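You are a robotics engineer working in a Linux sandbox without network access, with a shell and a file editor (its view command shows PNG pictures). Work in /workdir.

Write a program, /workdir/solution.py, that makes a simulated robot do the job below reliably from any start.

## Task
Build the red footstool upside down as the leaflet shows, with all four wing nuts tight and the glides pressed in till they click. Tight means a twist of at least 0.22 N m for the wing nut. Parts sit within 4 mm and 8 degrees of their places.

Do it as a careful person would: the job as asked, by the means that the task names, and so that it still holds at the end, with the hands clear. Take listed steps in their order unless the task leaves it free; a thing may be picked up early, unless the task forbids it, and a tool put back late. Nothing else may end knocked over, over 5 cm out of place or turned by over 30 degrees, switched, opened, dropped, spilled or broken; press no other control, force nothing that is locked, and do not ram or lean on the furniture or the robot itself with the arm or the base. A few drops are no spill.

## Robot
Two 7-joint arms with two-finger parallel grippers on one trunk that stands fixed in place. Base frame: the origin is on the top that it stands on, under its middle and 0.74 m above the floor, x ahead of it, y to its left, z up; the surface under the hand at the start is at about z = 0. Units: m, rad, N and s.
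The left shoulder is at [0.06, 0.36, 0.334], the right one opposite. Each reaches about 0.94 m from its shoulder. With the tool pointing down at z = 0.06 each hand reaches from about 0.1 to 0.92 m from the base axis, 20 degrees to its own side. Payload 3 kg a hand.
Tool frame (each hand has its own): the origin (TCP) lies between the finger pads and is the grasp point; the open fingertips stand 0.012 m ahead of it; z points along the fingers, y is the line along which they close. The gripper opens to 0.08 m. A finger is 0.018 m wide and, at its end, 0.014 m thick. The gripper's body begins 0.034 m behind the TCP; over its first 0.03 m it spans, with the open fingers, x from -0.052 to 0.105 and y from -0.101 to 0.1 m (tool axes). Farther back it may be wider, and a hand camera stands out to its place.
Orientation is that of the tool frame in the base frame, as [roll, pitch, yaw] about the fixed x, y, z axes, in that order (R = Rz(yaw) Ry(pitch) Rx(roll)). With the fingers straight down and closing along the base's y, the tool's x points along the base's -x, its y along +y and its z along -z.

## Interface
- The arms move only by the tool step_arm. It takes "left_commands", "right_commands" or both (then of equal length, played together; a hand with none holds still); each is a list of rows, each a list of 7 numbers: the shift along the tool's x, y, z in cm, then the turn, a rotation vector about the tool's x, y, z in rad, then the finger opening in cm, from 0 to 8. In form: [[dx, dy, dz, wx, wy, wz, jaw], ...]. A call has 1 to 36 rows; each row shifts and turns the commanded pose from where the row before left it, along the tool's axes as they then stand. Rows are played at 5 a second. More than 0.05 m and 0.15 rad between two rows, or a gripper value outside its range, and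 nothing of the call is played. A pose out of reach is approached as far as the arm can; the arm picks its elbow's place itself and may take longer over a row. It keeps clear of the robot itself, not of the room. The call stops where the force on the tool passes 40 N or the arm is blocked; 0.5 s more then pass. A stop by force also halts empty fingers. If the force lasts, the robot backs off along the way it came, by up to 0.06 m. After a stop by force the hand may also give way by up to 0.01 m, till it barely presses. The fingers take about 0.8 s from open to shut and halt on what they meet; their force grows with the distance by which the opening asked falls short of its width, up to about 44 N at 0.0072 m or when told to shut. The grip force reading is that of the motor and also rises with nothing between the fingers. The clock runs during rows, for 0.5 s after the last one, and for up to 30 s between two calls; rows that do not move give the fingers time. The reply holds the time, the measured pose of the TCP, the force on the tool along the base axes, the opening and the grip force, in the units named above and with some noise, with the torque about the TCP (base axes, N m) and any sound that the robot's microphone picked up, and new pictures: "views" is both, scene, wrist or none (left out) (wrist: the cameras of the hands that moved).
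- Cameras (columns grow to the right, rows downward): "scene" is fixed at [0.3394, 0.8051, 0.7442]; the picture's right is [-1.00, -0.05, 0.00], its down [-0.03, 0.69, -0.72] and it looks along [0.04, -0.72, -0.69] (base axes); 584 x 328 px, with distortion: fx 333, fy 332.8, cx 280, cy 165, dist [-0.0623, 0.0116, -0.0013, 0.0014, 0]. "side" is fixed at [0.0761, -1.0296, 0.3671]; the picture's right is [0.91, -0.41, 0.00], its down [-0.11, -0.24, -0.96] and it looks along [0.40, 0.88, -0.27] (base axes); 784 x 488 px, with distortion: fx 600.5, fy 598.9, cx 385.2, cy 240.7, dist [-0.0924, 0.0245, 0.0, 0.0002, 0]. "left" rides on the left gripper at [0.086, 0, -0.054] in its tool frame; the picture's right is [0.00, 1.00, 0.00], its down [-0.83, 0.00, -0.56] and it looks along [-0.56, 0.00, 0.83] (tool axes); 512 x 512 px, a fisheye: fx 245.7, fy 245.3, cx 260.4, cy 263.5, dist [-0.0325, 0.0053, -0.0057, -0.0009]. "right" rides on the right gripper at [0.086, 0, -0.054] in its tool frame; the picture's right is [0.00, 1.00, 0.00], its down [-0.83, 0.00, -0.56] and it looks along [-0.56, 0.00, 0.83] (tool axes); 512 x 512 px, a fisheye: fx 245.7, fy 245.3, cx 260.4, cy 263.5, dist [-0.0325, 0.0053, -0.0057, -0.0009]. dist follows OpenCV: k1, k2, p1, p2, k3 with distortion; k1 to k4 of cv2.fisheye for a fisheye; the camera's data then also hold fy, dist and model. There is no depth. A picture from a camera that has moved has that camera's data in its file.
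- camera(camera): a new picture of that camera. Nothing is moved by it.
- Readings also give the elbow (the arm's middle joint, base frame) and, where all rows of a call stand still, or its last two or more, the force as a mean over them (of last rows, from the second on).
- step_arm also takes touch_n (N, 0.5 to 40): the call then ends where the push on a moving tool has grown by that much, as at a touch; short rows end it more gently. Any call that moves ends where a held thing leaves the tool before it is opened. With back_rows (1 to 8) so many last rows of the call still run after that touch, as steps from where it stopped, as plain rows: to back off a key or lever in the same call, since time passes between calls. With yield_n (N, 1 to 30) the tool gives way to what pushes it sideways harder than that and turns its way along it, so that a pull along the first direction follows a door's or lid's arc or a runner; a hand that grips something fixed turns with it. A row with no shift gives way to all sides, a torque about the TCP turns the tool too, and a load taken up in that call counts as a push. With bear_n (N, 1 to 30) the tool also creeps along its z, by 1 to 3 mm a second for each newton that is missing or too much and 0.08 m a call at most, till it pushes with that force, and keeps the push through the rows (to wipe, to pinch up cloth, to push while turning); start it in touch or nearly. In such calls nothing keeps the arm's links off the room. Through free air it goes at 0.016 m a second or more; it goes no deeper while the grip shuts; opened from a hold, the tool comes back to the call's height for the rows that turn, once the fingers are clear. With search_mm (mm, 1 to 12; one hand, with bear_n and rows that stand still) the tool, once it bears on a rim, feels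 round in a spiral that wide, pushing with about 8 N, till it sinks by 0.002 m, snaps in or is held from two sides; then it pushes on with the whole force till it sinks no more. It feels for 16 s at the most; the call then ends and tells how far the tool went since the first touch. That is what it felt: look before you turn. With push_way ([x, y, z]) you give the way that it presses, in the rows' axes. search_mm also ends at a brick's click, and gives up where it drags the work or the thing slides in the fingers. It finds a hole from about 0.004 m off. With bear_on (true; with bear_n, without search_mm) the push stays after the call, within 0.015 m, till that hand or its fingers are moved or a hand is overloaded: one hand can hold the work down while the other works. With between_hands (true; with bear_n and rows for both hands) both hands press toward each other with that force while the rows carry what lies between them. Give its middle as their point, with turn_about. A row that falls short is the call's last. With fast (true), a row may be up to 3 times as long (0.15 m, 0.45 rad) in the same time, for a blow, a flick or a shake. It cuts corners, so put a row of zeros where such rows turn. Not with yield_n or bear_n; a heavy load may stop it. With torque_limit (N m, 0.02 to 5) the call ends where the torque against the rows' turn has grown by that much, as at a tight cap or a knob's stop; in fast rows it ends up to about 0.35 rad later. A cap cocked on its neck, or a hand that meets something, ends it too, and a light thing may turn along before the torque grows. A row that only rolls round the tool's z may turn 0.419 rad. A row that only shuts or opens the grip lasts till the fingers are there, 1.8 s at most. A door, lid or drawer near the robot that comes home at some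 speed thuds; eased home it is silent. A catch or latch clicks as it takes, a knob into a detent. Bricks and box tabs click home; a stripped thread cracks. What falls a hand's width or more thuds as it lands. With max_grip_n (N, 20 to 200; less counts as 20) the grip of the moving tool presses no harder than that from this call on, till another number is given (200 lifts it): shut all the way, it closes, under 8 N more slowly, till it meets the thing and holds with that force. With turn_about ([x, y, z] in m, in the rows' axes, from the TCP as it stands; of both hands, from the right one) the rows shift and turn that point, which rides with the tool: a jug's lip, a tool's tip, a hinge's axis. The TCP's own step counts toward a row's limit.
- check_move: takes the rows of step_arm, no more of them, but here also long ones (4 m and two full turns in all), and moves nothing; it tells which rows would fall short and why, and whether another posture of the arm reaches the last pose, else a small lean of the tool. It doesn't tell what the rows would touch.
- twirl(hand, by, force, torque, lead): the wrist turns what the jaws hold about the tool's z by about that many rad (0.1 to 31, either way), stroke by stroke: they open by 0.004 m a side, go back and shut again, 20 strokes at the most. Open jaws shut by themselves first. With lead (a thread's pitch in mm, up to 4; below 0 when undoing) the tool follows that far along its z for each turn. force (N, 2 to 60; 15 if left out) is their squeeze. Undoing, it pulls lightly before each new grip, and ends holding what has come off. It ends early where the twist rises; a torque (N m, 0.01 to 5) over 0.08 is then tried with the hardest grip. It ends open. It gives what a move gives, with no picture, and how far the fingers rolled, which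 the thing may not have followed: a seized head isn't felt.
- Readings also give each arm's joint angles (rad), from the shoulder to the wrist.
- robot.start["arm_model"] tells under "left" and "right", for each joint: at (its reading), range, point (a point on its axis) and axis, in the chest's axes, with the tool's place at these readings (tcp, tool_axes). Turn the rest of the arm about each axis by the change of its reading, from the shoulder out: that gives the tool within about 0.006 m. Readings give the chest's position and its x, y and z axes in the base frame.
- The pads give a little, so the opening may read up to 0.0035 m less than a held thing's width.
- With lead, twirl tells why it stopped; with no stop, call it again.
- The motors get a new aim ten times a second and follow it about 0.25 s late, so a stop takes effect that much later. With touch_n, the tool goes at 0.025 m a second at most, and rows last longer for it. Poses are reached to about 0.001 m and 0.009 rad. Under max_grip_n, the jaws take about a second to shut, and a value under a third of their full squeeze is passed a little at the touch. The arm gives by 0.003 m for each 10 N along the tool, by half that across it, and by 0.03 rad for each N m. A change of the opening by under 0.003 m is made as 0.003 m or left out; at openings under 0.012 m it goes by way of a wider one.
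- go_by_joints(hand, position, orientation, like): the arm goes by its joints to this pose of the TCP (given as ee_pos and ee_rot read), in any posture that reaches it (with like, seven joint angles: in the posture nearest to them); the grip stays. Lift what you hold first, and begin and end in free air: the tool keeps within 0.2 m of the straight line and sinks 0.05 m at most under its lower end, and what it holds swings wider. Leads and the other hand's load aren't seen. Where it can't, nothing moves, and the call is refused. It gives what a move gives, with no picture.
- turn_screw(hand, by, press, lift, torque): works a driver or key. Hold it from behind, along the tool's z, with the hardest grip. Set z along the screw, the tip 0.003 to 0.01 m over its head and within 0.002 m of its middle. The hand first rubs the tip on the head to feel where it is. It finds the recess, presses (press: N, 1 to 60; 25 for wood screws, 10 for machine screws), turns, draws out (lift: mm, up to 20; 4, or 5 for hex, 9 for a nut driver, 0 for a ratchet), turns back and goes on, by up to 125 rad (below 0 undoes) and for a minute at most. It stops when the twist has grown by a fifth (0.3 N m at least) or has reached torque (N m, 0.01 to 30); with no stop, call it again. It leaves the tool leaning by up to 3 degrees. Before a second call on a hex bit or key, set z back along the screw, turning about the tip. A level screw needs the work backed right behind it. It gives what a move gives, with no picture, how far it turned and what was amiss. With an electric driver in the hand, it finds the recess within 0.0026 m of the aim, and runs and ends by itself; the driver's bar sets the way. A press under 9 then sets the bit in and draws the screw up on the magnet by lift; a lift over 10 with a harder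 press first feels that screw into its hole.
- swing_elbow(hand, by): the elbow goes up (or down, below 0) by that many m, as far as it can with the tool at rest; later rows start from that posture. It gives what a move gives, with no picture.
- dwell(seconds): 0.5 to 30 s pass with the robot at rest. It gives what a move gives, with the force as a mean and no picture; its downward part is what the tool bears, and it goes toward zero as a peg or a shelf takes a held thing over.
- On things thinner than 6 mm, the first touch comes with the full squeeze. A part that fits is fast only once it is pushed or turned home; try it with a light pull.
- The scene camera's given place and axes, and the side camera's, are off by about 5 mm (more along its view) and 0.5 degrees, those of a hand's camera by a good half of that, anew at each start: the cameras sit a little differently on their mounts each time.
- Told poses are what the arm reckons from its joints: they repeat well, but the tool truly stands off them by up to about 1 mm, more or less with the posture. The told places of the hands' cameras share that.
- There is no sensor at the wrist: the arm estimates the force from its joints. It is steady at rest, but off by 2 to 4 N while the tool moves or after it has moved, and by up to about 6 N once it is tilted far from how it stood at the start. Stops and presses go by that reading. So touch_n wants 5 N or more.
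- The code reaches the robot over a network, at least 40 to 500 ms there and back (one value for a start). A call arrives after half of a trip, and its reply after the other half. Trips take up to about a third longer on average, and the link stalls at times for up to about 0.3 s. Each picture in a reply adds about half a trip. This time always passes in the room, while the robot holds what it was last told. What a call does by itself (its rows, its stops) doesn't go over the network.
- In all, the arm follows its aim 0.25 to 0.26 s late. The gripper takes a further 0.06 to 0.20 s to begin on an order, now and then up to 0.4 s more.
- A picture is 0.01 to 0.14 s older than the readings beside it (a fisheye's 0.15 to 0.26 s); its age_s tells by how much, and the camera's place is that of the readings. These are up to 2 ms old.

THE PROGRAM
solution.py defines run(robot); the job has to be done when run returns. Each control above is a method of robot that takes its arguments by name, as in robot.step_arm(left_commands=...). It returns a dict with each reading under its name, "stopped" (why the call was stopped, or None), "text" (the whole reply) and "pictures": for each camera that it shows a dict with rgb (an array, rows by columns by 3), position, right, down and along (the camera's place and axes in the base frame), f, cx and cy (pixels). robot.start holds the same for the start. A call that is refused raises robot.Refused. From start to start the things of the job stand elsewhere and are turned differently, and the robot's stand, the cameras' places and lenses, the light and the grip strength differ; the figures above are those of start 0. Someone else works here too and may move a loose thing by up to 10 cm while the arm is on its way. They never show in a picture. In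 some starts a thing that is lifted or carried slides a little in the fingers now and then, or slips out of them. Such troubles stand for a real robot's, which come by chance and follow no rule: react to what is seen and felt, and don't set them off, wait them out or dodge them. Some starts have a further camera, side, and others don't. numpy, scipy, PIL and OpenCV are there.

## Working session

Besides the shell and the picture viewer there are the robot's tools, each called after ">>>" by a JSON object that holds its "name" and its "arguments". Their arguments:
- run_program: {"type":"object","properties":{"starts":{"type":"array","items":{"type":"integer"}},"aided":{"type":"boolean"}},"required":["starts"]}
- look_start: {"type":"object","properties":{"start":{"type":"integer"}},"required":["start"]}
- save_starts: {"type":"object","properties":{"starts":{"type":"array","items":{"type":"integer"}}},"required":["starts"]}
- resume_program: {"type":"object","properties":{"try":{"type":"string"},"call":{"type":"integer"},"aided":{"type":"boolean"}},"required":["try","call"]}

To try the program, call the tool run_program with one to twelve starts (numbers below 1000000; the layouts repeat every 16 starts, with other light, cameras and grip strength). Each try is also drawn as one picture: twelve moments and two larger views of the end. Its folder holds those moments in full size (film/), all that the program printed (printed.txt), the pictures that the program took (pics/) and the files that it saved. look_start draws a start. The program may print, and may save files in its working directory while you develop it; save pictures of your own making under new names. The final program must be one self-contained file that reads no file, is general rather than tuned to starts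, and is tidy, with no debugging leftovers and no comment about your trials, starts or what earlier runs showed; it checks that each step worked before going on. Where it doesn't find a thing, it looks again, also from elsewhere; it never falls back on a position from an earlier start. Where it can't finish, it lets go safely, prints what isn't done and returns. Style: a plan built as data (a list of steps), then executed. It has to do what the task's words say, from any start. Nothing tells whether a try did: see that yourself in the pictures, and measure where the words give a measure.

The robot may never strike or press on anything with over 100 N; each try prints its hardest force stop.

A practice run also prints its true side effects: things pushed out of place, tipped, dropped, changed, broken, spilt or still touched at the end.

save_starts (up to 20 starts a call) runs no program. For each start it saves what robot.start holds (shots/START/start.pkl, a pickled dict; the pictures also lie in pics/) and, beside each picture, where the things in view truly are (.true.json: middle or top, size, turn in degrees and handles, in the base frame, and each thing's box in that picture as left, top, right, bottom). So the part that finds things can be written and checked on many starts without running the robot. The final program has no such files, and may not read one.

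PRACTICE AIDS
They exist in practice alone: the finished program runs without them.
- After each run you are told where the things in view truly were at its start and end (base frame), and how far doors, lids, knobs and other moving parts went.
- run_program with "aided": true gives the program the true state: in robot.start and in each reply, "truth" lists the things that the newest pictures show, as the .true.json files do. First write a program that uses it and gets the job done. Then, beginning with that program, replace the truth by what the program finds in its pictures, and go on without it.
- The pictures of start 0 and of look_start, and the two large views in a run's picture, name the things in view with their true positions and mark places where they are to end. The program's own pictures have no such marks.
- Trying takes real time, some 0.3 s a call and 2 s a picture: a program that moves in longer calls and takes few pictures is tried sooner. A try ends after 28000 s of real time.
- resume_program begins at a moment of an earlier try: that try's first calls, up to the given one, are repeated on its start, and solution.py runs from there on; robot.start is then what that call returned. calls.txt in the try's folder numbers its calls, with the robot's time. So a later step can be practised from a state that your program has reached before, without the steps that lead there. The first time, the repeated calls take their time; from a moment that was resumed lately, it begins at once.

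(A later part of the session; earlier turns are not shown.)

```bash
cd /workdir; cat src/75_seats.py; cat src/25_parts.py
```

```text
# ---------------------------------------------------------------- where the parts go

@dataclass(eq=False)
class Seat:
    """A place in the stool: the part that it takes, and its pose on the top or on the part in the base seat."""
    shape: Shape
    T: np.ndarray
    high: float            # the part is lowered from this far above it,
    stages: tuple          # meets the stool at these heights,
    drops: tuple = (0.0,)  # and is let go at one of these
    turns: tuple = (0, 180)
    base: object = None


def seat_pose(x, y, z, yaw=0):
    return at(x, y, z) @ turned(Z, yaw * DEG)


LEG_FOOT, RAIL_FOOT, CLEAT_FOOT, CLEAT_RISE, CAUGHT = 55.0, 68.0, 104.0, 12.0, 4.0
ANY_TURN = tuple(range(0, 360, 12))
LEG_SEATS = [Seat(LEG, seat_pose(i * SOCKET_X, j * SOCKET_Y, LEG_FOOT, yaw), 0.04, (0.013,), turns=(0,))
             for i, j, yaw in ((-1, -1, 0), (1, -1, 90), (1, 1, 180), (-1, 1, 270))]
LONG_RAIL_SEATS = [Seat(LONG_RAIL, seat_pose(0, s * SOCKET_Y, RAIL_FOOT), 0.18, (0.0495, 0.0395), (0.0, 0.025)) for s in (-1, 1)]
NOTCHED_RAIL_SEATS = [Seat(NOTCHED_RAIL, seat_pose(s * SOCKET_X, 0, RAIL_FOOT, 90), 0.18, (0.0495, 0.0395), (0.025, 0.032)) for s in (-1, 1)]
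LONG_CLEAT_SEATS = [Seat(LONG_CLEAT, seat_pose(0, 0, CLEAT_FOOT), 0.14, (0.022, 0.0116))]
SHORT_CLEAT_SEATS = [Seat(SHORT_CLEAT, seat_pose(0, 0, CLEAT_FOOT + CLEAT_RISE, 90), 0.13, (0.022,))]
NUT_SEATS = [Seat(NUT, seat_pose(x, y, z - CAUGHT), 0.125, (CAUGHT * MM,), turns=ANY_TURN) for x, y, z in STUDS]
GLIDE_SEATS = [Seat(GLIDE, at(z=LEG_TOP - STEM_TOP), 0.035, (STEM_TOP * MM,), (0.004,), ANY_TURN, leg) for leg in LEG_SEATS]


# ---------------------------------------------------------------- the parts (mm, z up from the foot, as they are built in)

FELT, FELT_X, FELT_Y, FELT_RIM = 67.2, 275.0, 205.0, 67.4
CORD, CORD_X, CORD_Y, CORD_Z = 8.0, 140.65, 105.7, 65.0
SOCKET_X, SOCKET_Y, SOCKET = 110.0, 75.0, 21.7
STUD, STUD_X, STUD_Y, LOW_STUD, HIGH_STUD = 5.2, 58.0, 40.0, 126.0, 138.0
TENON, TENON_TOP, BLOCK, BLOCK_TOP, LEG_TOP = 20.0, 13.5, 44.0, 62.5, 178.0
SLOT, SLOT_FOOT, SLOT_DEPTH = 9.5, 21.0, 8.0
SHAFT_LOW, SHAFT_HIGH, BEAD, BORE = 28.5, 21.5, 24.3, 5.5
RAIL, RAIL_TOP, TONGUE, TONGUE_FOOT, TONGUE_LENGTH = 16.0, 47.6, 7.4, 10.0, 6.7
NOTCH, NOTCH_FOOT = 26.6, 35.3
CLEAT, CLEAT_TOP, CLEAT_HOLE = 24.0, 11.8, 7.4
HUB_LOW, HUB_HIGH, HUB_TOP, NUT_HOLE, WING, WINGS = 14.0, 12.0, 11.0, 6.0, 3.5, 35.0
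STEM, STEM_TOP, CAP, CAP_TOP, SOLE, GLIDE_TOP = 4.0, 11.1, 23.6, 19.2, 17.6, 21.8
PLATE_SIDE, PLATE_TOP, PLATE_PITCH, PLATE_HOLE = 149.5, 20.5, 39.0, 22.8
BAR_LENGTH, BAR_WIDTH, BAR_TOP, BAR_PITCH = 200.0, 36.0, 18.0, 53.5
CORNERS = list(itertools.product((1, -1), repeat=2))
STUDS = [(STUD_X, 0, LOW_STUD), (-STUD_X, 0, LOW_STUD), (0, STUD_Y, HIGH_STUD), (0, -STUD_Y, HIGH_STUD)]


def make_top():
    edges = [e for e in marking(outline(rectangle(FELT_X, FELT_Y), FELT_RIM, step=8), 'red', -1)
             if abs(e.point[0]) < 0.125 or abs(e.point[1]) < 0.09]
    for i, j in CORNERS:
        edges += marking(outline(rectangle(SOCKET, SOCKET, i * SOCKET_X, j * SOCKET_Y), FELT, step=3), 'wood')
    pieces, girths = [box(286, 216, (0, FELT))], []
    for x, y, z in STUDS:
        pieces.append(rod(STUD, (FELT, z), at(x, y)))
        girths += turning((FELT + 4, STUD), (z - 2, STUD), at(x, y), colour='any')
    for s in (-1, 1):
        for frame, end in ((at(s * CORD_X, 0, CORD_Z) @ turned(X, np.pi / 2), CORD_Y),
                           (at(0, s * CORD_Y, CORD_Z) @ turned(Y, np.pi / 2), CORD_X)):
            girths += turning((15 - end, CORD), (end - 15, CORD), frame, step=8)
    return Shape('top', 'red', pieces, edges, girths)


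def make_leg():
    b, s, d = BLOCK / 2, SLOT / 2, BLOCK / 2 - SLOT_DEPTH
    slotted = [(b, b), (s, b), (s, d), (-s, d), (-s, b), (-b, b), (-b, -b), (b, -b), (b, -s), (d, -s), (d, s), (b, s)]
    edges = outline(rectangle(TENON, TENON), 0, -Z) + outline(slotted, BLOCK_TOP) + outline(rectangle(BLOCK, BLOCK), TENON_TOP, -Z)
    edges += uprights(rectangle(TENON, TENON), 0, TENON_TOP) + uprights(rectangle(BLOCK, BLOCK), TENON_TOP, BLOCK_TOP)
    for side, (face, across) in itertools.product((-1, 1), ((X, Y), (Y, X))):
        foot = face * b + across * side * s
        edges += marking(line(foot + Z * SLOT_FOOT, foot + Z * BLOCK_TOP, face, across * side), 'dark')
    edges += circle(BEAD, LEG_TOP) + marking(circle(BORE, LEG_TOP, count=10), 'dark')
    tall = (TENON_TOP, BLOCK_TOP)
    pieces = [box(TENON, TENON, (0, TENON_TOP)), box((-b, d), (-b, d), tall), box(BLOCK, BLOCK, (TENON_TOP, SLOT_FOOT)),
              box((s, b), (s, b), tall), box((-b, -s), (d, b), tall), box((d, b), (-b, -s), tall),
              rod(SHAFT_LOW, (BLOCK_TOP, 100)), rod(SHAFT_LOW * 0.6 + SHAFT_HIGH * 0.4, (100, 135)), rod(BEAD, (135, LEG_TOP))]
    return Shape('leg', 'wood', pieces, edges, turning((85, SHAFT_LOW), (165, SHAFT_HIGH)))


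def make_rail(name, length, notch):
    end, n = length / 2 - TONGUE_LENGTH, notch / 2
    edges = outline(rectangle(2 * end, RAIL), 0, -Z) + uprights(rectangle(2 * end, RAIL), 0, RAIL_TOP)
    pieces = [box(2 * end, RAIL, (0, NOTCH_FOOT))]
    for half in (np.eye(4), turned(Z, np.pi)):
        rim = [(n, -RAIL / 2), (end, -RAIL / 2), (end, -TONGUE / 2), (length / 2, -TONGUE / 2)]
        rim += [(x, -y) for x, y in rim[::-1]]
        part = [e for e in outline(rim, RAIL_TOP) if notch or e.point[0] > 1e-6] + uprights(rim, TONGUE_FOOT, RAIL_TOP, (3, 4))
        part += [e for e in outline(rectangle(length, TONGUE), TONGUE_FOOT, -Z) if e.point[0] > end * MM]
        if notch:
            part += uprights(rim, NOTCH_FOOT, RAIL_TOP, (0, 7)) + line((-n, RAIL / 2, NOTCH_FOOT), (n, RAIL / 2, NOTCH_FOOT), Z, Y)
        edges += carried(part, half)
        pieces += [box((n, end), RAIL, (0, RAIL_TOP), half), box((end, length / 2), TONGUE, (TONGUE_FOOT, RAIL_TOP), half)]
    return Shape(name, 'wood', pieces, edges)


def make_board(name, length, width, height, holes):
    corners = rectangle(length, width)
    edges = outline(corners, height, step=6) + outline(corners, 0, -Z, step=6) + uprights(corners, 0, height)
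    return Shape(name, 'wood', [box(length, width, (0, height))], edges + marking(holes, 'dark'))


def make_cleat(name, length, pitch):
    holes = [e for x in (-pitch, pitch) for z, face in ((CLEAT_TOP, Z), (0, -Z)) for e in circle(CLEAT_HOLE, z, face, x, count=12)]
    return make_board(name, length, CLEAT, CLEAT_TOP, holes)


def make_nut():
    upright = at(0, 0, 0) @ turned(X, np.pi / 2)
    edges = circle(HUB_LOW, 0, -Z, count=12) + circle(HUB_HIGH, HUB_TOP, count=12) + marking(circle(NUT_HOLE, HUB_TOP, count=10), 'dark')
    pieces = [rod((HUB_LOW + HUB_HIGH) / 2, (0, HUB_TOP))]
    wing = [(6.5, 3), (14, 8), (17.5, 14.5), (16.5, 19.5), (13, 21), (9.5, 19), (5.5, 11)]
    for half in (np.eye(4), turned(Z, np.pi)):
        for s in (-1, 1):
            edges += carried(outline(wing, s * WING / 2, s * Z, step=3, least=1, closed=False), half @ upright)
        pieces += [box(16, WING, 9.5, half @ at(10.5, 0, 12.5) @ turned(Y, -55 * DEG))]
    return Shape('wing nut', 'brass', pieces, edges, turning((0, HUB_LOW), (HUB_TOP, HUB_HIGH), step=3), step=0.002)


def make_glide():
    edges = chamfered(CAP, STEM_TOP, (-90, 0), 'pale', 28) + chamfered(CAP, CAP_TOP, (0, 48), 'pale', 28) \
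        + chamfered(SOLE, GLIDE_TOP, (48, 90), 'any', 20)
    pieces = [rod(STEM, (0, STEM_TOP)), rod(CAP, (STEM_TOP, CAP_TOP)), rod(SOLE, (STEM_TOP, GLIDE_TOP))]
    girths = turning((2, STEM), (STEM_TOP, STEM), step=2.5, colour='any') + turning((STEM_TOP, CAP), (CAP_TOP, CAP), step=2.5, colour='pale')
    return Shape('glide', 'white', pieces, edges, girths, step=0.002)


def make_leaflet():
    slope = turned(Y, -60 * DEG)
    pieces = [box((0, 305), 420, (-3, 0), slope), box((0, 268), 420, (0, 3), at(195) @ turned(Y, -99 * DEG))]
    return Shape('leaflet', 'white', pieces, carried(outline(rectangle(305, 420, 152.5), 0, step=12), slope), step=0.008)


LEAFLET = make_leaflet()
TOP, LEG, NUT, GLIDE = make_top(), make_leg(), make_nut(), make_glide()
LONG_RAIL, NOTCHED_RAIL = make_rail('long rail', 187, 0), make_rail('notched rail', 117, NOTCH)
LONG_CLEAT, SHORT_CLEAT = make_cleat('long cleat', 236, STUD_X), make_cleat('short cleat', 166, STUD_Y)
LONG_PARTS = (LONG_RAIL, NOTCHED_RAIL, LONG_CLEAT, SHORT_CLEAT)
PLATE = make_board('holder plate', PLATE_SIDE, PLATE_SIDE, PLATE_TOP, [
    e for i, j in CORNERS for e in outline(rectangle(PLATE_HOLE, PLATE_HOLE, i * PLATE_PITCH, j * PLATE_PITCH), PLATE_TOP)])
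BAR = make_board('holder bar', BAR_LENGTH, BAR_WIDTH, BAR_TOP, [
    e for k in range(4) for e in circle(8, BAR_TOP, Z, (k - 1.5) * BAR_PITCH, count=8)])
```

```bash
cd /workdir; sed -n 1440,1476p runs/039_start111/log.txt | cut -c1-220; sed -n 1585,1634p runs/039_start111/log.txt | cut -c1-200
```

```text
-- choose glide: r3.5 x-4 z25 p-70 w24 d4 from [300. 154.  12.] to [ 362. -229.  222.] (0.4s)
#959 t2229.7 r step_ar right=1 p [  61.5 -357.  1064. ] F [4.  5.6 5.5] M [-0.21  0.52  0.16] w40.0 g0.0  
#960 t2231.8 l go_by_j  p [249.8 -69.8 787. ] F [-1.3 -2.2 -1.3] M [ 0.17 -0.2  -0.04] w41.7 g0.0  
#961 t2233.9 l go_by_j  p [  61.6  358.1 1064.5] F [-3.2 -2.9 -1.4] M [-0.28 -0.18  0.26] w41.7 g0.0  
#962 t2236.0 r go_by_j  p [338.9 190.  683.5] F [1.3 0.3 1.1] M [0.02 0.27 0.27] w40.0 g0.0  
#963 t2238.1 r go_by_j  p [275.2 153.6  79.8] F [-1.6 -0.8 -1. ] M [ 0.05 -0.24  0.1 ] w40.0 g0.1  
#964 t2239.2 r step_ar right=2 views=wrist p [275.1 153.8  80. ] F [-1.6 -0.8 -0.8] M [ 0.05 -0.25  0.09] w40.0 g0.0  
  refit glide score 0.52 at [298.51 153.5   11.81] yaw -1.6 tilt 90.0 moved [-0.    0.06  1.56] [0.19 0.   0.  ]
#965 t2242.5 r step_ar right=8 touch=10.42215880614547 p [273.2 154.2  46.2] F [-1.7  0.3  0.3] M [-0.04 -0.3  -0.02] w40.0 g0.0  
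#966 t2243.7 r step_ar right=2 views=wrist p [273.2 154.2  46.2] F [-1.7  0.3  0.3] M [-0.05 -0.31 -0.02] w40.0 g0.0  
  refit glide score 0.47 at [298.31 153.34  11.82] yaw -0.5 tilt 90.0 moved [-0.    0.32  0.2 ] [-0.81  0.   -0.  ]
#967 t2246.6 r step_ar right=7 touch=10.422166790852842 p [273.3 153.7  15.9] F [ 0.3 -0.6  1.1] M [ 0.03 -0.03  0.02] w40.0 g0.0  
#968 t2247.9 r step_ar right=1 p [273.2 153.7  16.2] F [ 0.4 -0.7  1.7] M [ 0.02 -0.02  0.  ] w22.2 g37.7  
#969 t2249.7 r step_ar right=5 p [273.6 153.3  80. ] F [0.7 0.3 0.3] M [-0.01 -0.04 -0.03] w22.2 g36.5  
#970 t2250.8 r step_ar right=2 views=wrist p [273.5 153.4  80.1] F [0.6 0.3 0.4] M [ 0.   -0.05 -0.03] w22.2 g36.8  
  held glide score 0.45 at [299.27 152.69  76.72] yaw -5.6 tilt 90.4 moved [1.23 0.4  0.16] [ 0.04  0.31 -0.45]
#971 t2253.5 r go_by_j  p [348.4  92.8 220.8] F [-0.8  0.  -2.3] M [-0.13 -0.18  0.12] w22.2 g37.2  
#972 t2255.6 r go_by_j  p [385.  -71.6 406.7] F [ 1.9  4.2 -0.1] M [-0.42  0.46  0.11] w22.2 g37.3  
#973 t2258.3 r go_by_j  p [ 365.9 -230.   281.8] F [2.6 5.5 5.4] M [-0.16  0.16  0.6 ] w22.2 g36.8  
#974 t2259.5 r step_ar right=2 views=wrist p [ 365.9 -229.8  281.7] F [2.6 5.5 5.2] M [-0.18  0.17  0.6 ] w22.2 g36.5  
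  held glide score 0.43 at [ 362.17 -229.83  255.1 ] yaw 173.0 tilt 0.6 moved [0.72 0.15 0.47] [ 0.03 -0.2  -0.44]
  top True at [ 291.01 -118.9     0.03] moved [ 0.35 -0.8   0.15] 0.0
  refit leg score 0.62 at [ 364.49 -229.97   55.38] yaw 88.6 tilt 0.4 moved [-0.5  -2.1   0.33] [ 0.1  -0.29 -0.34]
#975 t2261.2 r step_ar right=1 p [ 369.2 -231.2  284.1] F [3.  5.4 4.1] M [-0.16  0.32  0.59] w22.2 g36.9  
#976 t2262.8 r step_ar right=4 touch=14.64760750733869 p [ 368.7 -230.7  268.7] F [1.7 3.3 3.9] M [-0.1   0.38  0.47] w22.2 g36.8  
#977 t2263.9 r step_ar right=2 views=wrist p [ 368.7 -230.7  268.7] F [1.7 3.2 3.9] M [-0.1   0.39  0.45] w22.2 g36.8  
  held glide score 0.32 at [ 364.84 -230.97  242.12] yaw 172.6 tilt 0.4 moved [-0.02  0.11  0.04] [ 0.01 -0.01 -0.19]
  top True at [ 291.18 -119.16    0.  ] moved [ 0.16 -0.28 -0.03] 0.0
  refit leg score 0.56 at [ 364.9  -230.42   55.11] yaw 88.0 tilt 0.3 moved [-0.02 -0.2  -0.22] [-0.03  0.1  -0.57]
#978 t2265.6 r step_ar right=1 touch=14.641358321033492 p [ 369.3 -231.   263.9] F [2.7 2.9 3.7] M [-0.07  0.44  0.47] w22.2 g37.3  
#979 t2267.8 r step_ar right=7 touch=8 p [ 369.3 -230.8  253.1] F [1.8 2.8 4.7] M [-0.06  0.26  0.41] w22.2 g36.9  
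#980 t2268.9 r step_ar right=1 p [ 368.9 -231.7  253.1] F [1.5 3.3 4.8] M [-0.1   0.24  0.46] w31.2 g0.1  
#981 t2270.0 r step_ar right=2 p [ 369.1 -230.8  281.7] F [2.5 4.1 4.7] M [-0.07  0.3   0.54] w31.2 g0.1  
#982 t2271.2 r step_ar right=2 views=wrist p [ 369.2 -230.8  282.2] F [2.8 4.4 4.9] M [-0.1   0.29  0.56] w31.2 g0.1  
  top True at [ 291.41 -119.03   -0.01] moved [ 0.24  0.12 -0.02] -0.0
  refit leg score 0.52 at [ 365.35 -230.11   55.31] yaw 87.8 tilt 0.6 moved [ 0.01 -0.62  0.23] [ 0.24 -0.14 -0.23]
== saved s10_1 at call 982, cpu 368 t2271 mem 621
== saved s10_4 at call 1051, cpu 380 t2399 mem 621
#1052 t2401.1 l step_ar left_=1 p [ 213.  -226.6  279.6] F [-0.5 -1.8 -2.7] M [ 0.19 -0.18 -0.06] w0.0 g27.3  
#1053 t2403.2 l go_by_j  p [218.2  -6.9 290.8] F [-0.3 -0.2 -1.7] M [ 0.05 -0.13 -0.11] w0.0 g27.1  
-- prepare l0.0 y179 p-0 n1 z256 (0.1s)
#1054 t2404.3 l step_ar left_=2 views=wrist p [218.2  -6.9 290.7] F [-0.4 -0.2 -1.7] M [ 0.01 -0.14 -0.11] w0.0 g27.2  
  top True at [ 291.1  -117.93    0.01] moved [-0.17  0.25 -0.02] 0.1
  refit leg score 0.65 at [217.89  -6.92  55.52] yaw -92.3 tilt 0.2 moved [-0.05 -0.34  0.05] [-0.14 -0.2  -0.19]
#1055 t2407.0 l step_ar left_=5 touch=10.0 p [217.7  -5.9 266.1] F [-0.1 -0.9  0.2] M [ 0.22 -0.08 -0.08] w0.0 g26.9  
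#1056 t2411.8 l step_ar left_=22 touch=30 p [217.9  -7.2 256.7] F [-1.1 -0.3  3.2] M [ 0.1  -0.12 -0.31] w0.0 g26.9 stopped in row 20 (left hand): TOUCH heard: snap
#1057 t2413.2 l step_ar left_=3 p [217.6  -5.8 290.9] F [-1.1 -0.2 -1.9] M [ 0.12 -0.13 -0.14] w0.0 g26.9  
== saved s11_1 at call 1057, cpu 381 t2413 mem 621
#1058 t2420.1 l go_by_j  p [ 214.  -227.6  291.2] F [ 0.2  0.9 -1.6] M [-0.07  0.09 -0.28] w0.0 g27.0  
-- prepare l0.0 y74 p0 n1 z256 (0.3s)
#1059 t2421.3 l step_ar left_=2 views=wrist p [ 214.  -227.5  291.2] F [ 0.2  0.9 -1.6] M [-0.07  0.09 -0.28] w0.0 g27.0  
  top True at [ 290.71 -117.97   -0.02] moved [-0.4  -0.04 -0.03] 0.0
  refit leg score 0.53 at [ 212.13 -227.11   55.47] yaw -1.6 tilt 0.2 moved [-0.56 -0.07  0.11] [-0.18 -0.01 -0.12]
#1060 t2423.9 l step_ar left_=5 touch=10.0 p [ 212.8 -226.2  265.8] F [ 1.4 -1.2 -2.4] M [ 0.03  0.11 -0.29] w0.0 g27.2  
#1061 t2429.1 l step_ar left_=22 touch=30 p [ 213.1 -227.4  256.7] F [-0.1  0.5  0. ] M [-0.12 -0.08 -0.26] w0.0 g27.1 stopped in row 22 (left hand): TOUCH heard: snap
#1062 t2430.4 l step_ar left_=3 p [ 212.4 -226.6  291.7] F [-0.9  1.  -3.5] M [-0.06 -0.18 -0.06] w0.0 g27.4  
== saved s11_2 at call 1062, cpu 382 t2430 mem 621
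#1063 t2435.8 l go_by_j  p [ 341.3 -212.6  306.3] F [-2.  -0.7 -1.1] M [ 0.14 -0.3  -0.13] w0.0 g27.2  
#1064 t2438.4 l go_by_j  p [ 365.8 -230.6  291. ] F [-2.8 -0.4 -1.3] M [ 0.04 -0.45 -0.13] w0.0 g27.5  
-- prepare l0.0 y179 p0 n1 z256 (0.3s)
#1065 t2439.5 l step_ar left_=2 views=wrist p [ 365.9 -230.5  291. ] F [-2.8 -0.4 -1.3] M [ 0.04 -0.47 -0.11] w0.0 g27.3  
  top True at [ 290.71 -118.14    0.03] moved [ 0.01 -0.17  0.05] -0.0
  refit leg score 0.59 at [ 363.24 -229.63   55.34] yaw 87.6 tilt 0.4 moved [ 0.2   1.29 -0.02] [ 0.01  0.39 -0.15]
#1066 t2442.3 l step_ar left_=6 touch=10.0 p [ 364.5 -230.2  267.4] F [-1.7 -0.2  1.9] M [ 0.08 -0.11 -0.24] w0.0 g27.2  
#1067 t2443.2 l step_ar left_=1 touch=10.0 p [ 365.  -229.7  267.4] F [-1.4 -0.8  3.2] M [ 0.05 -0.05 -0.2 ] w0.0 g27.2  
#1068 t2447.4 l step_ar left_=22 touch=30 p [ 365.6 -230.6  267.4] F [-1.2  0.4  0.9] M [-0.06 -0.3  -0.2 ] w0.0 g26.8 stopped in row 17 (left hand): TOUCH 
#1069 t2448.6 l step_ar left_=2 p [ 364.6 -228.7  291.5] F [-1.   0.9 -2.8] M [-0.05 -0.2  -0.36] w0.0 g27.8  
!! TROUBLE the glide did not click < run dev_run carry_out action press
-- review [ 364.6 -228.7  291.5]
#1070 t2451.2 l go_by_j  p [ 227.2 -228.4  320.1] F [-1.   0.6 -2.7] M [-0.04 -0.19 -0.25] w0.0 g27.6  
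#1071 t2453.1 l step_ar left_=2 views=wrist p [ 226.1 -228.1  319.7] F [-0.9  0.5 -2.6] M [ 0.03 -0.22 -0.24] w0.0 g26.5  
#1072 t2456.0 l go_by_j  p [ 295.3 -109.1  320.4] F [-0.5  0.1 -1.9] M [ 0.03 -0.16 -0.16] w0.0 g27.3  
#1073 t2457.1 l step_ar left_=2 views=wrist p [ 295.1 -109.   320.2] F [-0.5 -0.1 -2. ] M [ 0.03 -0.16 -0.17] w0.0 g27.4  
#1074 t2459.9 l go_by_j  p [ 433.5 -109.   319.4] F [-1.   0.1 -0.7] M [ 0.05 -0.26  0.  ] w0.0 g27.2  
#1075 t2461.0 l step_ar left_=2 views=wrist p [ 433.5 -109.   319.6] F [-1.   0.1 -0.7] M [ 0.04 -0.28  0.01] w0.0 g27.9  
  top True at [ 290.9  -117.98   -0.2 ] moved [ 0.08  0.15 -0.23] -0.0
  hints []
#1076 t2467.3 l go_by_j  p [ 364.4 -229.6  291.2] F [-0.3  1.  -0.9] M [-0.12  0.05 -0.02] w0.0 g27.9  
-- prepare l0.0 y179 p0 n1 z256 (0.2s)
#1077 t2468.5 l step_ar left_=2 views=wrist p [ 364.4 -229.6  291.2] F [-0.3  1.  -0.9] M [-0.11  0.04 -0.02] w0.0 g27.3  
  top True at [ 290.71 -118.02   -0.05] moved [-0.07 -0.02  0.16] 0.1
  refit leg score 0.56 at [ 363.27 -229.73   55.22] yaw 87.4 tilt 0.4 moved [-0.04  0.19 -0.05] [-0.11  0.14 -0.24]
#1078 t2471.1 l step_ar left_=5 touch=10.0 p [ 365.  -229.1  267.3] F [-1.6  1.5  1.7] M [ 0.07 -0.22 -0.07] w0.0 g27.2  
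#1079 t2472.1 l step_ar left_=1 touch=10.0 p [ 364.8 -228.9  267.2] F [-0.8  1.2  4.1] M [ 0.1  -0.29 -0.07] w0.0 g27.2  
#1080 t2476.1 l step_ar left_=22 touch=30 p [ 364.7 -230.2  267.3] F [-1.1 -0.1  1.6] M [-0.07 -0.15 -0.12] w0.0 g27.7 stopped in row 16 (left hand): TOUCH 
#1081 t2477.3 l step_ar left_=2 p [ 363.7 -228.7  291.8] F [-0.6 -1.3 -3.2] M [ 0.1   0.07 -0.16] w0.0 g26.7  
!! TROUBLE the glide did not click < run dev_run carry_out action press
```

```bash
cd /workdir; ls runs/039_start111 | grep -E "^v(9[67][0-9]|98[0-3]|106[0-9]|107[0-9])\.pkl" | tr '\n' ' '; ls runs/039_start111 | grep -v '^v' | tr '\n' ' '
```

```text
v1065.pkl v1071.pkl v1073.pkl v1075.pkl v1077.pkl v964.pkl v966.pkl v970.pkl v974.pkl v977.pkl v982.pkl calls.txt failed.pkl film film.png log.txt pics printed.txt s0_1.pkl s10_1.pkl s10_2.pkl s10_3.pkl s10_4.pkl s11_1.pkl s11_2.pkl s1_1.pkl s2_1.pkl s2_2.pkl s2_3.pkl s2_4.pkl s3_1.pkl s4_1.pkl s4_2.pkl s5_1.pkl s5_2.pkl s6_1.pkl s7_1.pkl s8_1.pkl s8_2.pkl s8_3.pkl s8_4.pkl s9_1.pkl s9_2.pkl s9_3.pkl s9_4.pkl solution.py 
```

```bash
cd /workdir/dev; python3 vv.py 039_start111 1 0 974:256:256:300 977:256:256:300 982:256:256:300 1065:256:256:300 1073 1075
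```

```text
(no output)
```

View /workdir/pics/tmp.png

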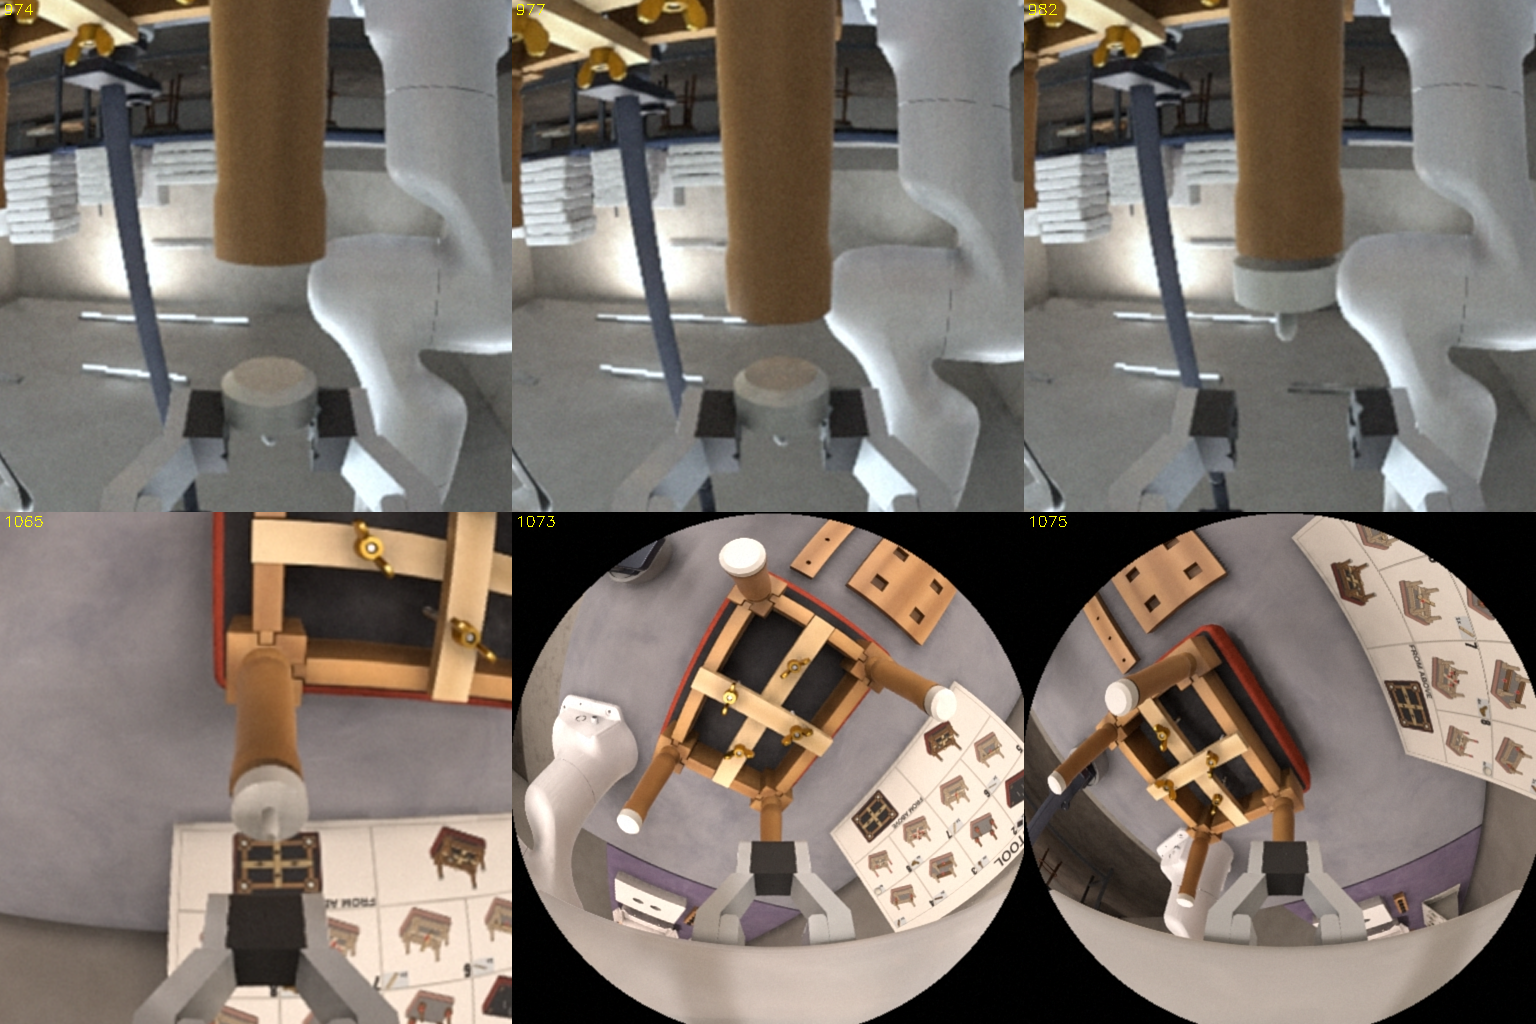

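```bash
cd /workdir/dev; python3 vv.py 039_start111 1 0 964:256:300:130 966:256:300:130 970:256:330:130; cp ../pics/tmp.png ../pics/tmp_a.png;  python3 vv.py 039_start111 1 1 964:256:300:130 966:256:300:130 970:256:330:130; python3 -c "
import cv2,numpy as np
cv2.imwrite('../pics/tmp.png',np.vstack([cv2.imread('../pics/tmp_a.png'),cv2.imread('../pics/tmp.png')]))"; grep -nE "glide" ../runs/039_start111/log.txt | head -40 | cut -c1-180
```

```text
52:  found glide score 0.75 at [458.43 -74.01   0.  ] yaw -167.2 tilt 0.0 moved [0. 0. 0.] [0. 0. 0.]
53:  found glide score 0.72 at [133.98   8.78   0.01] yaw 21.1 tilt 0.0 moved [0. 0. 0.] [0. 0. 0.]
54:  found glide score 0.63 at [ 36.09 -75.1   -0.  ] yaw -111.9 tilt 0.0 moved [0. 0. 0.] [0. 0. 0.]
55:  found glide score 0.57 at [300.07 153.56  11.81] yaw 0.0 tilt 90.0 moved [0. 0. 0.] [0. 0. 0.]
170:  refit glide score 0.80 at [134.47   8.07   0.  ] yaw 21.1 tilt 0.0 moved [ 0.2  -0.84 -0.  ] [-0. -0.  0.]
171:  refit glide score 0.63 at [ 36.33 -75.48  -0.  ] yaw -111.9 tilt 0.0 moved [ 0.27  0.36 -0.  ] [-0. -0. -0.]
173:-- loosen glide [134.47   8.07  10.9 ]
174:-- aside glide: r1.1 x0 z24 p-0 w24 from [134.   8.   0.] SPOT tilt0 to [ 600. -580.    0.] (0.5s)
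182:  refit glide score 0.75 at [133.7    8.74   0.01] yaw 179.9 tilt 0.0 moved [ 0.77 -0.67  0.  ] [ 0. -0. -0.]
185:  refit glide score 0.64 at [132.96   8.85   0.01] yaw 179.9 tilt 0.0 moved [ 0.75 -0.11  0.  ] [-0.  0. -0.]
190:  held glide score 0.31 at [133.37   8.47  64.17] yaw 180.0 tilt 0.2 moved [-0.12  0.11 -0.17] [ 0.08 -0.01  0.  ]
195:  held glide score 0.63 at [ 599.71 -580.05   65.66] yaw 0.0 tilt 0.1 moved [0.66 0.08 0.12] [ 0.05  0.14 -0.  ]
201:  refit glide score 0.83 at [ 599.16 -579.54    0.  ] yaw 0.0 tilt 0.0 moved [-0.84  0.46  0.  ] [0. 0. 0.]
815:-- aside glide: l1.6 x0 z26 p-20 w24 from [ 36. -75.  -0.] SPOT tilt0 to [540. 240.   0.] (0.4s)
824:  refit glide score 0.84 at [ 35.96 -75.06   0.  ] yaw 118.9 tilt 0.0 moved [0.55 0.12 0.01] [-0. -0. -0.]
827:  refit glide score 0.73 at [ 35.46 -74.47   0.01] yaw 118.9 tilt 0.0 moved [0.76 0.15 0.01] [-0.  0.  0.]
832:  held glide score 0.60 at [ 36.98 -76.79  66.2 ] yaw 119.0 tilt 1.1 moved [ 2.47  0.19 -2.44] [ 0.04 -1.25 -0.06]
841:  held glide score 0.58 at [539.86 237.63  66.24] yaw 89.7 tilt 0.9 moved [-0.38 -0.09 -0.01] [-0.07  0.26  0.12]
847:  refit glide score 0.65 at [539.7  241.9    0.01] yaw 90.0 tilt 0.0 moved [1.9  0.3  0.01] [ 0. -0.  0.]
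1440:-- choose glide: r3.5 x-4 z25 p-70 w24 d4 from [300. 154.  12.] to [ 362. -229.  222.] (0.4s)
1447:  refit glide score 0.52 at [298.51 153.5   11.81] yaw -1.6 tilt 90.0 moved [-0.    0.06  1.56] [0.19 0.   0.  ]
1450:  refit glide score 0.47 at [298.31 153.34  11.82] yaw -0.5 tilt 90.0 moved [-0.    0.32  0.2 ] [-0.81  0.   -0.  ]
1455:  held glide score 0.45 at [299.27 152.69  76.72] yaw -5.6 tilt 90.4 moved [1.23 0.4  0.16] [ 0.04  0.31 -0.45]
1460:  held glide score 0.43 at [ 362.17 -229.83  255.1 ] yaw 173.0 tilt 0.6 moved [0.72 0.15 0.47] [ 0.03 -0.2  -0.44]
1466:  held glide score 0.32 at [ 364.84 -230.97  242.12] yaw 172.6 tilt 0.4 moved [-0.02  0.11  0.04] [ 0.01 -0.01 -0.19]
1477:-- choose glide: r0.5 x0 z24 p-0 w24 d4 from [ 599. -580.    0.] to [370. -11. 222.] (0.5s)
1482:  refit glide score 0.80 at [ 599.13 -580.01    0.01] yaw -42.5 tilt 0.0 moved [ 0.3  -0.37  0.  ] [ 0.  0. -0.]
1485:  refit glide score 0.78 at [ 599.32 -580.02    0.01] yaw -42.5 tilt 0.0 moved [0.15 0.12 0.  ] [ 0.  0. -0.]
1490:  held glide score 0.38 at [ 599.35 -580.41   65.73] yaw -42.6 tilt 0.2 moved [-0.52  0.13 -0.33] [ 0.07  0.23 -0.  ]
1495:  held glide score 0.47 at [370.12 -11.52 256.9 ] yaw -49.1 tilt 0.4 moved [ 0.19  0.12 -0.08] [ 0.07  0.04 -0.  ]
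1501:  held glide score 0.43 at [369.02 -10.37 241.24] yaw -49.1 tilt 0.5 moved [-0.1   0.2  -0.14] [ 0.14  0.07 -0.  ]
1512:-- choose glide: r1.0 x0 z24 p-0 w24 d4 from [458. -74.   0.] to [220.  -5. 222.] (0.4s)
1518:  refit glide score 0.77 at [458.   -74.2    0.01] yaw -11.1 tilt 0.0 moved [-0.39 -0.28  0.  ] [ 0. -0.  0.]
1521:  refit glide score 0.65 at [458.15 -74.2    0.01] yaw -11.1 tilt 0.0 moved [0.15 0.03 0.  ] [ 0. -0.  0.]
1526:  held glide score 0.62 at [459.31 -74.67  66.73] yaw -11.1 tilt 0.9 moved [ 1.56  0.45 -2.33] [ 0.2  -0.89  0.01]
1532:  held glide score 0.44 at [219.91  -7.3  258.9 ] yaw -67.3 tilt 1.0 moved [0.26 0.12 0.22] [0.07 0.02 0.  ]
1538:  held glide score 0.41 at [216.97  -5.67 241.32] yaw -67.9 tilt 0.3 moved [-0.09  0.01  0.01] [-0.    0.06  0.  ]
1549:-- choose glide: l1.3 x0 z24 p-0 w24 d4 from [540. 242.   0.] to [ 213. -225.  222.] (0.4s)
1556:  refit glide score 0.78 at [539.44 241.15   0.01] yaw -37.8 tilt 0.0 moved [ 0.25 -0.75  0.  ] [ 0.  0. -0.]
1559:  refit glide score 0.68 at [539.19 241.04   0.02] yaw -37.8 tilt 0.0 moved [-0.13 -0.23  0.01] [ 0. -0. -0.]
```

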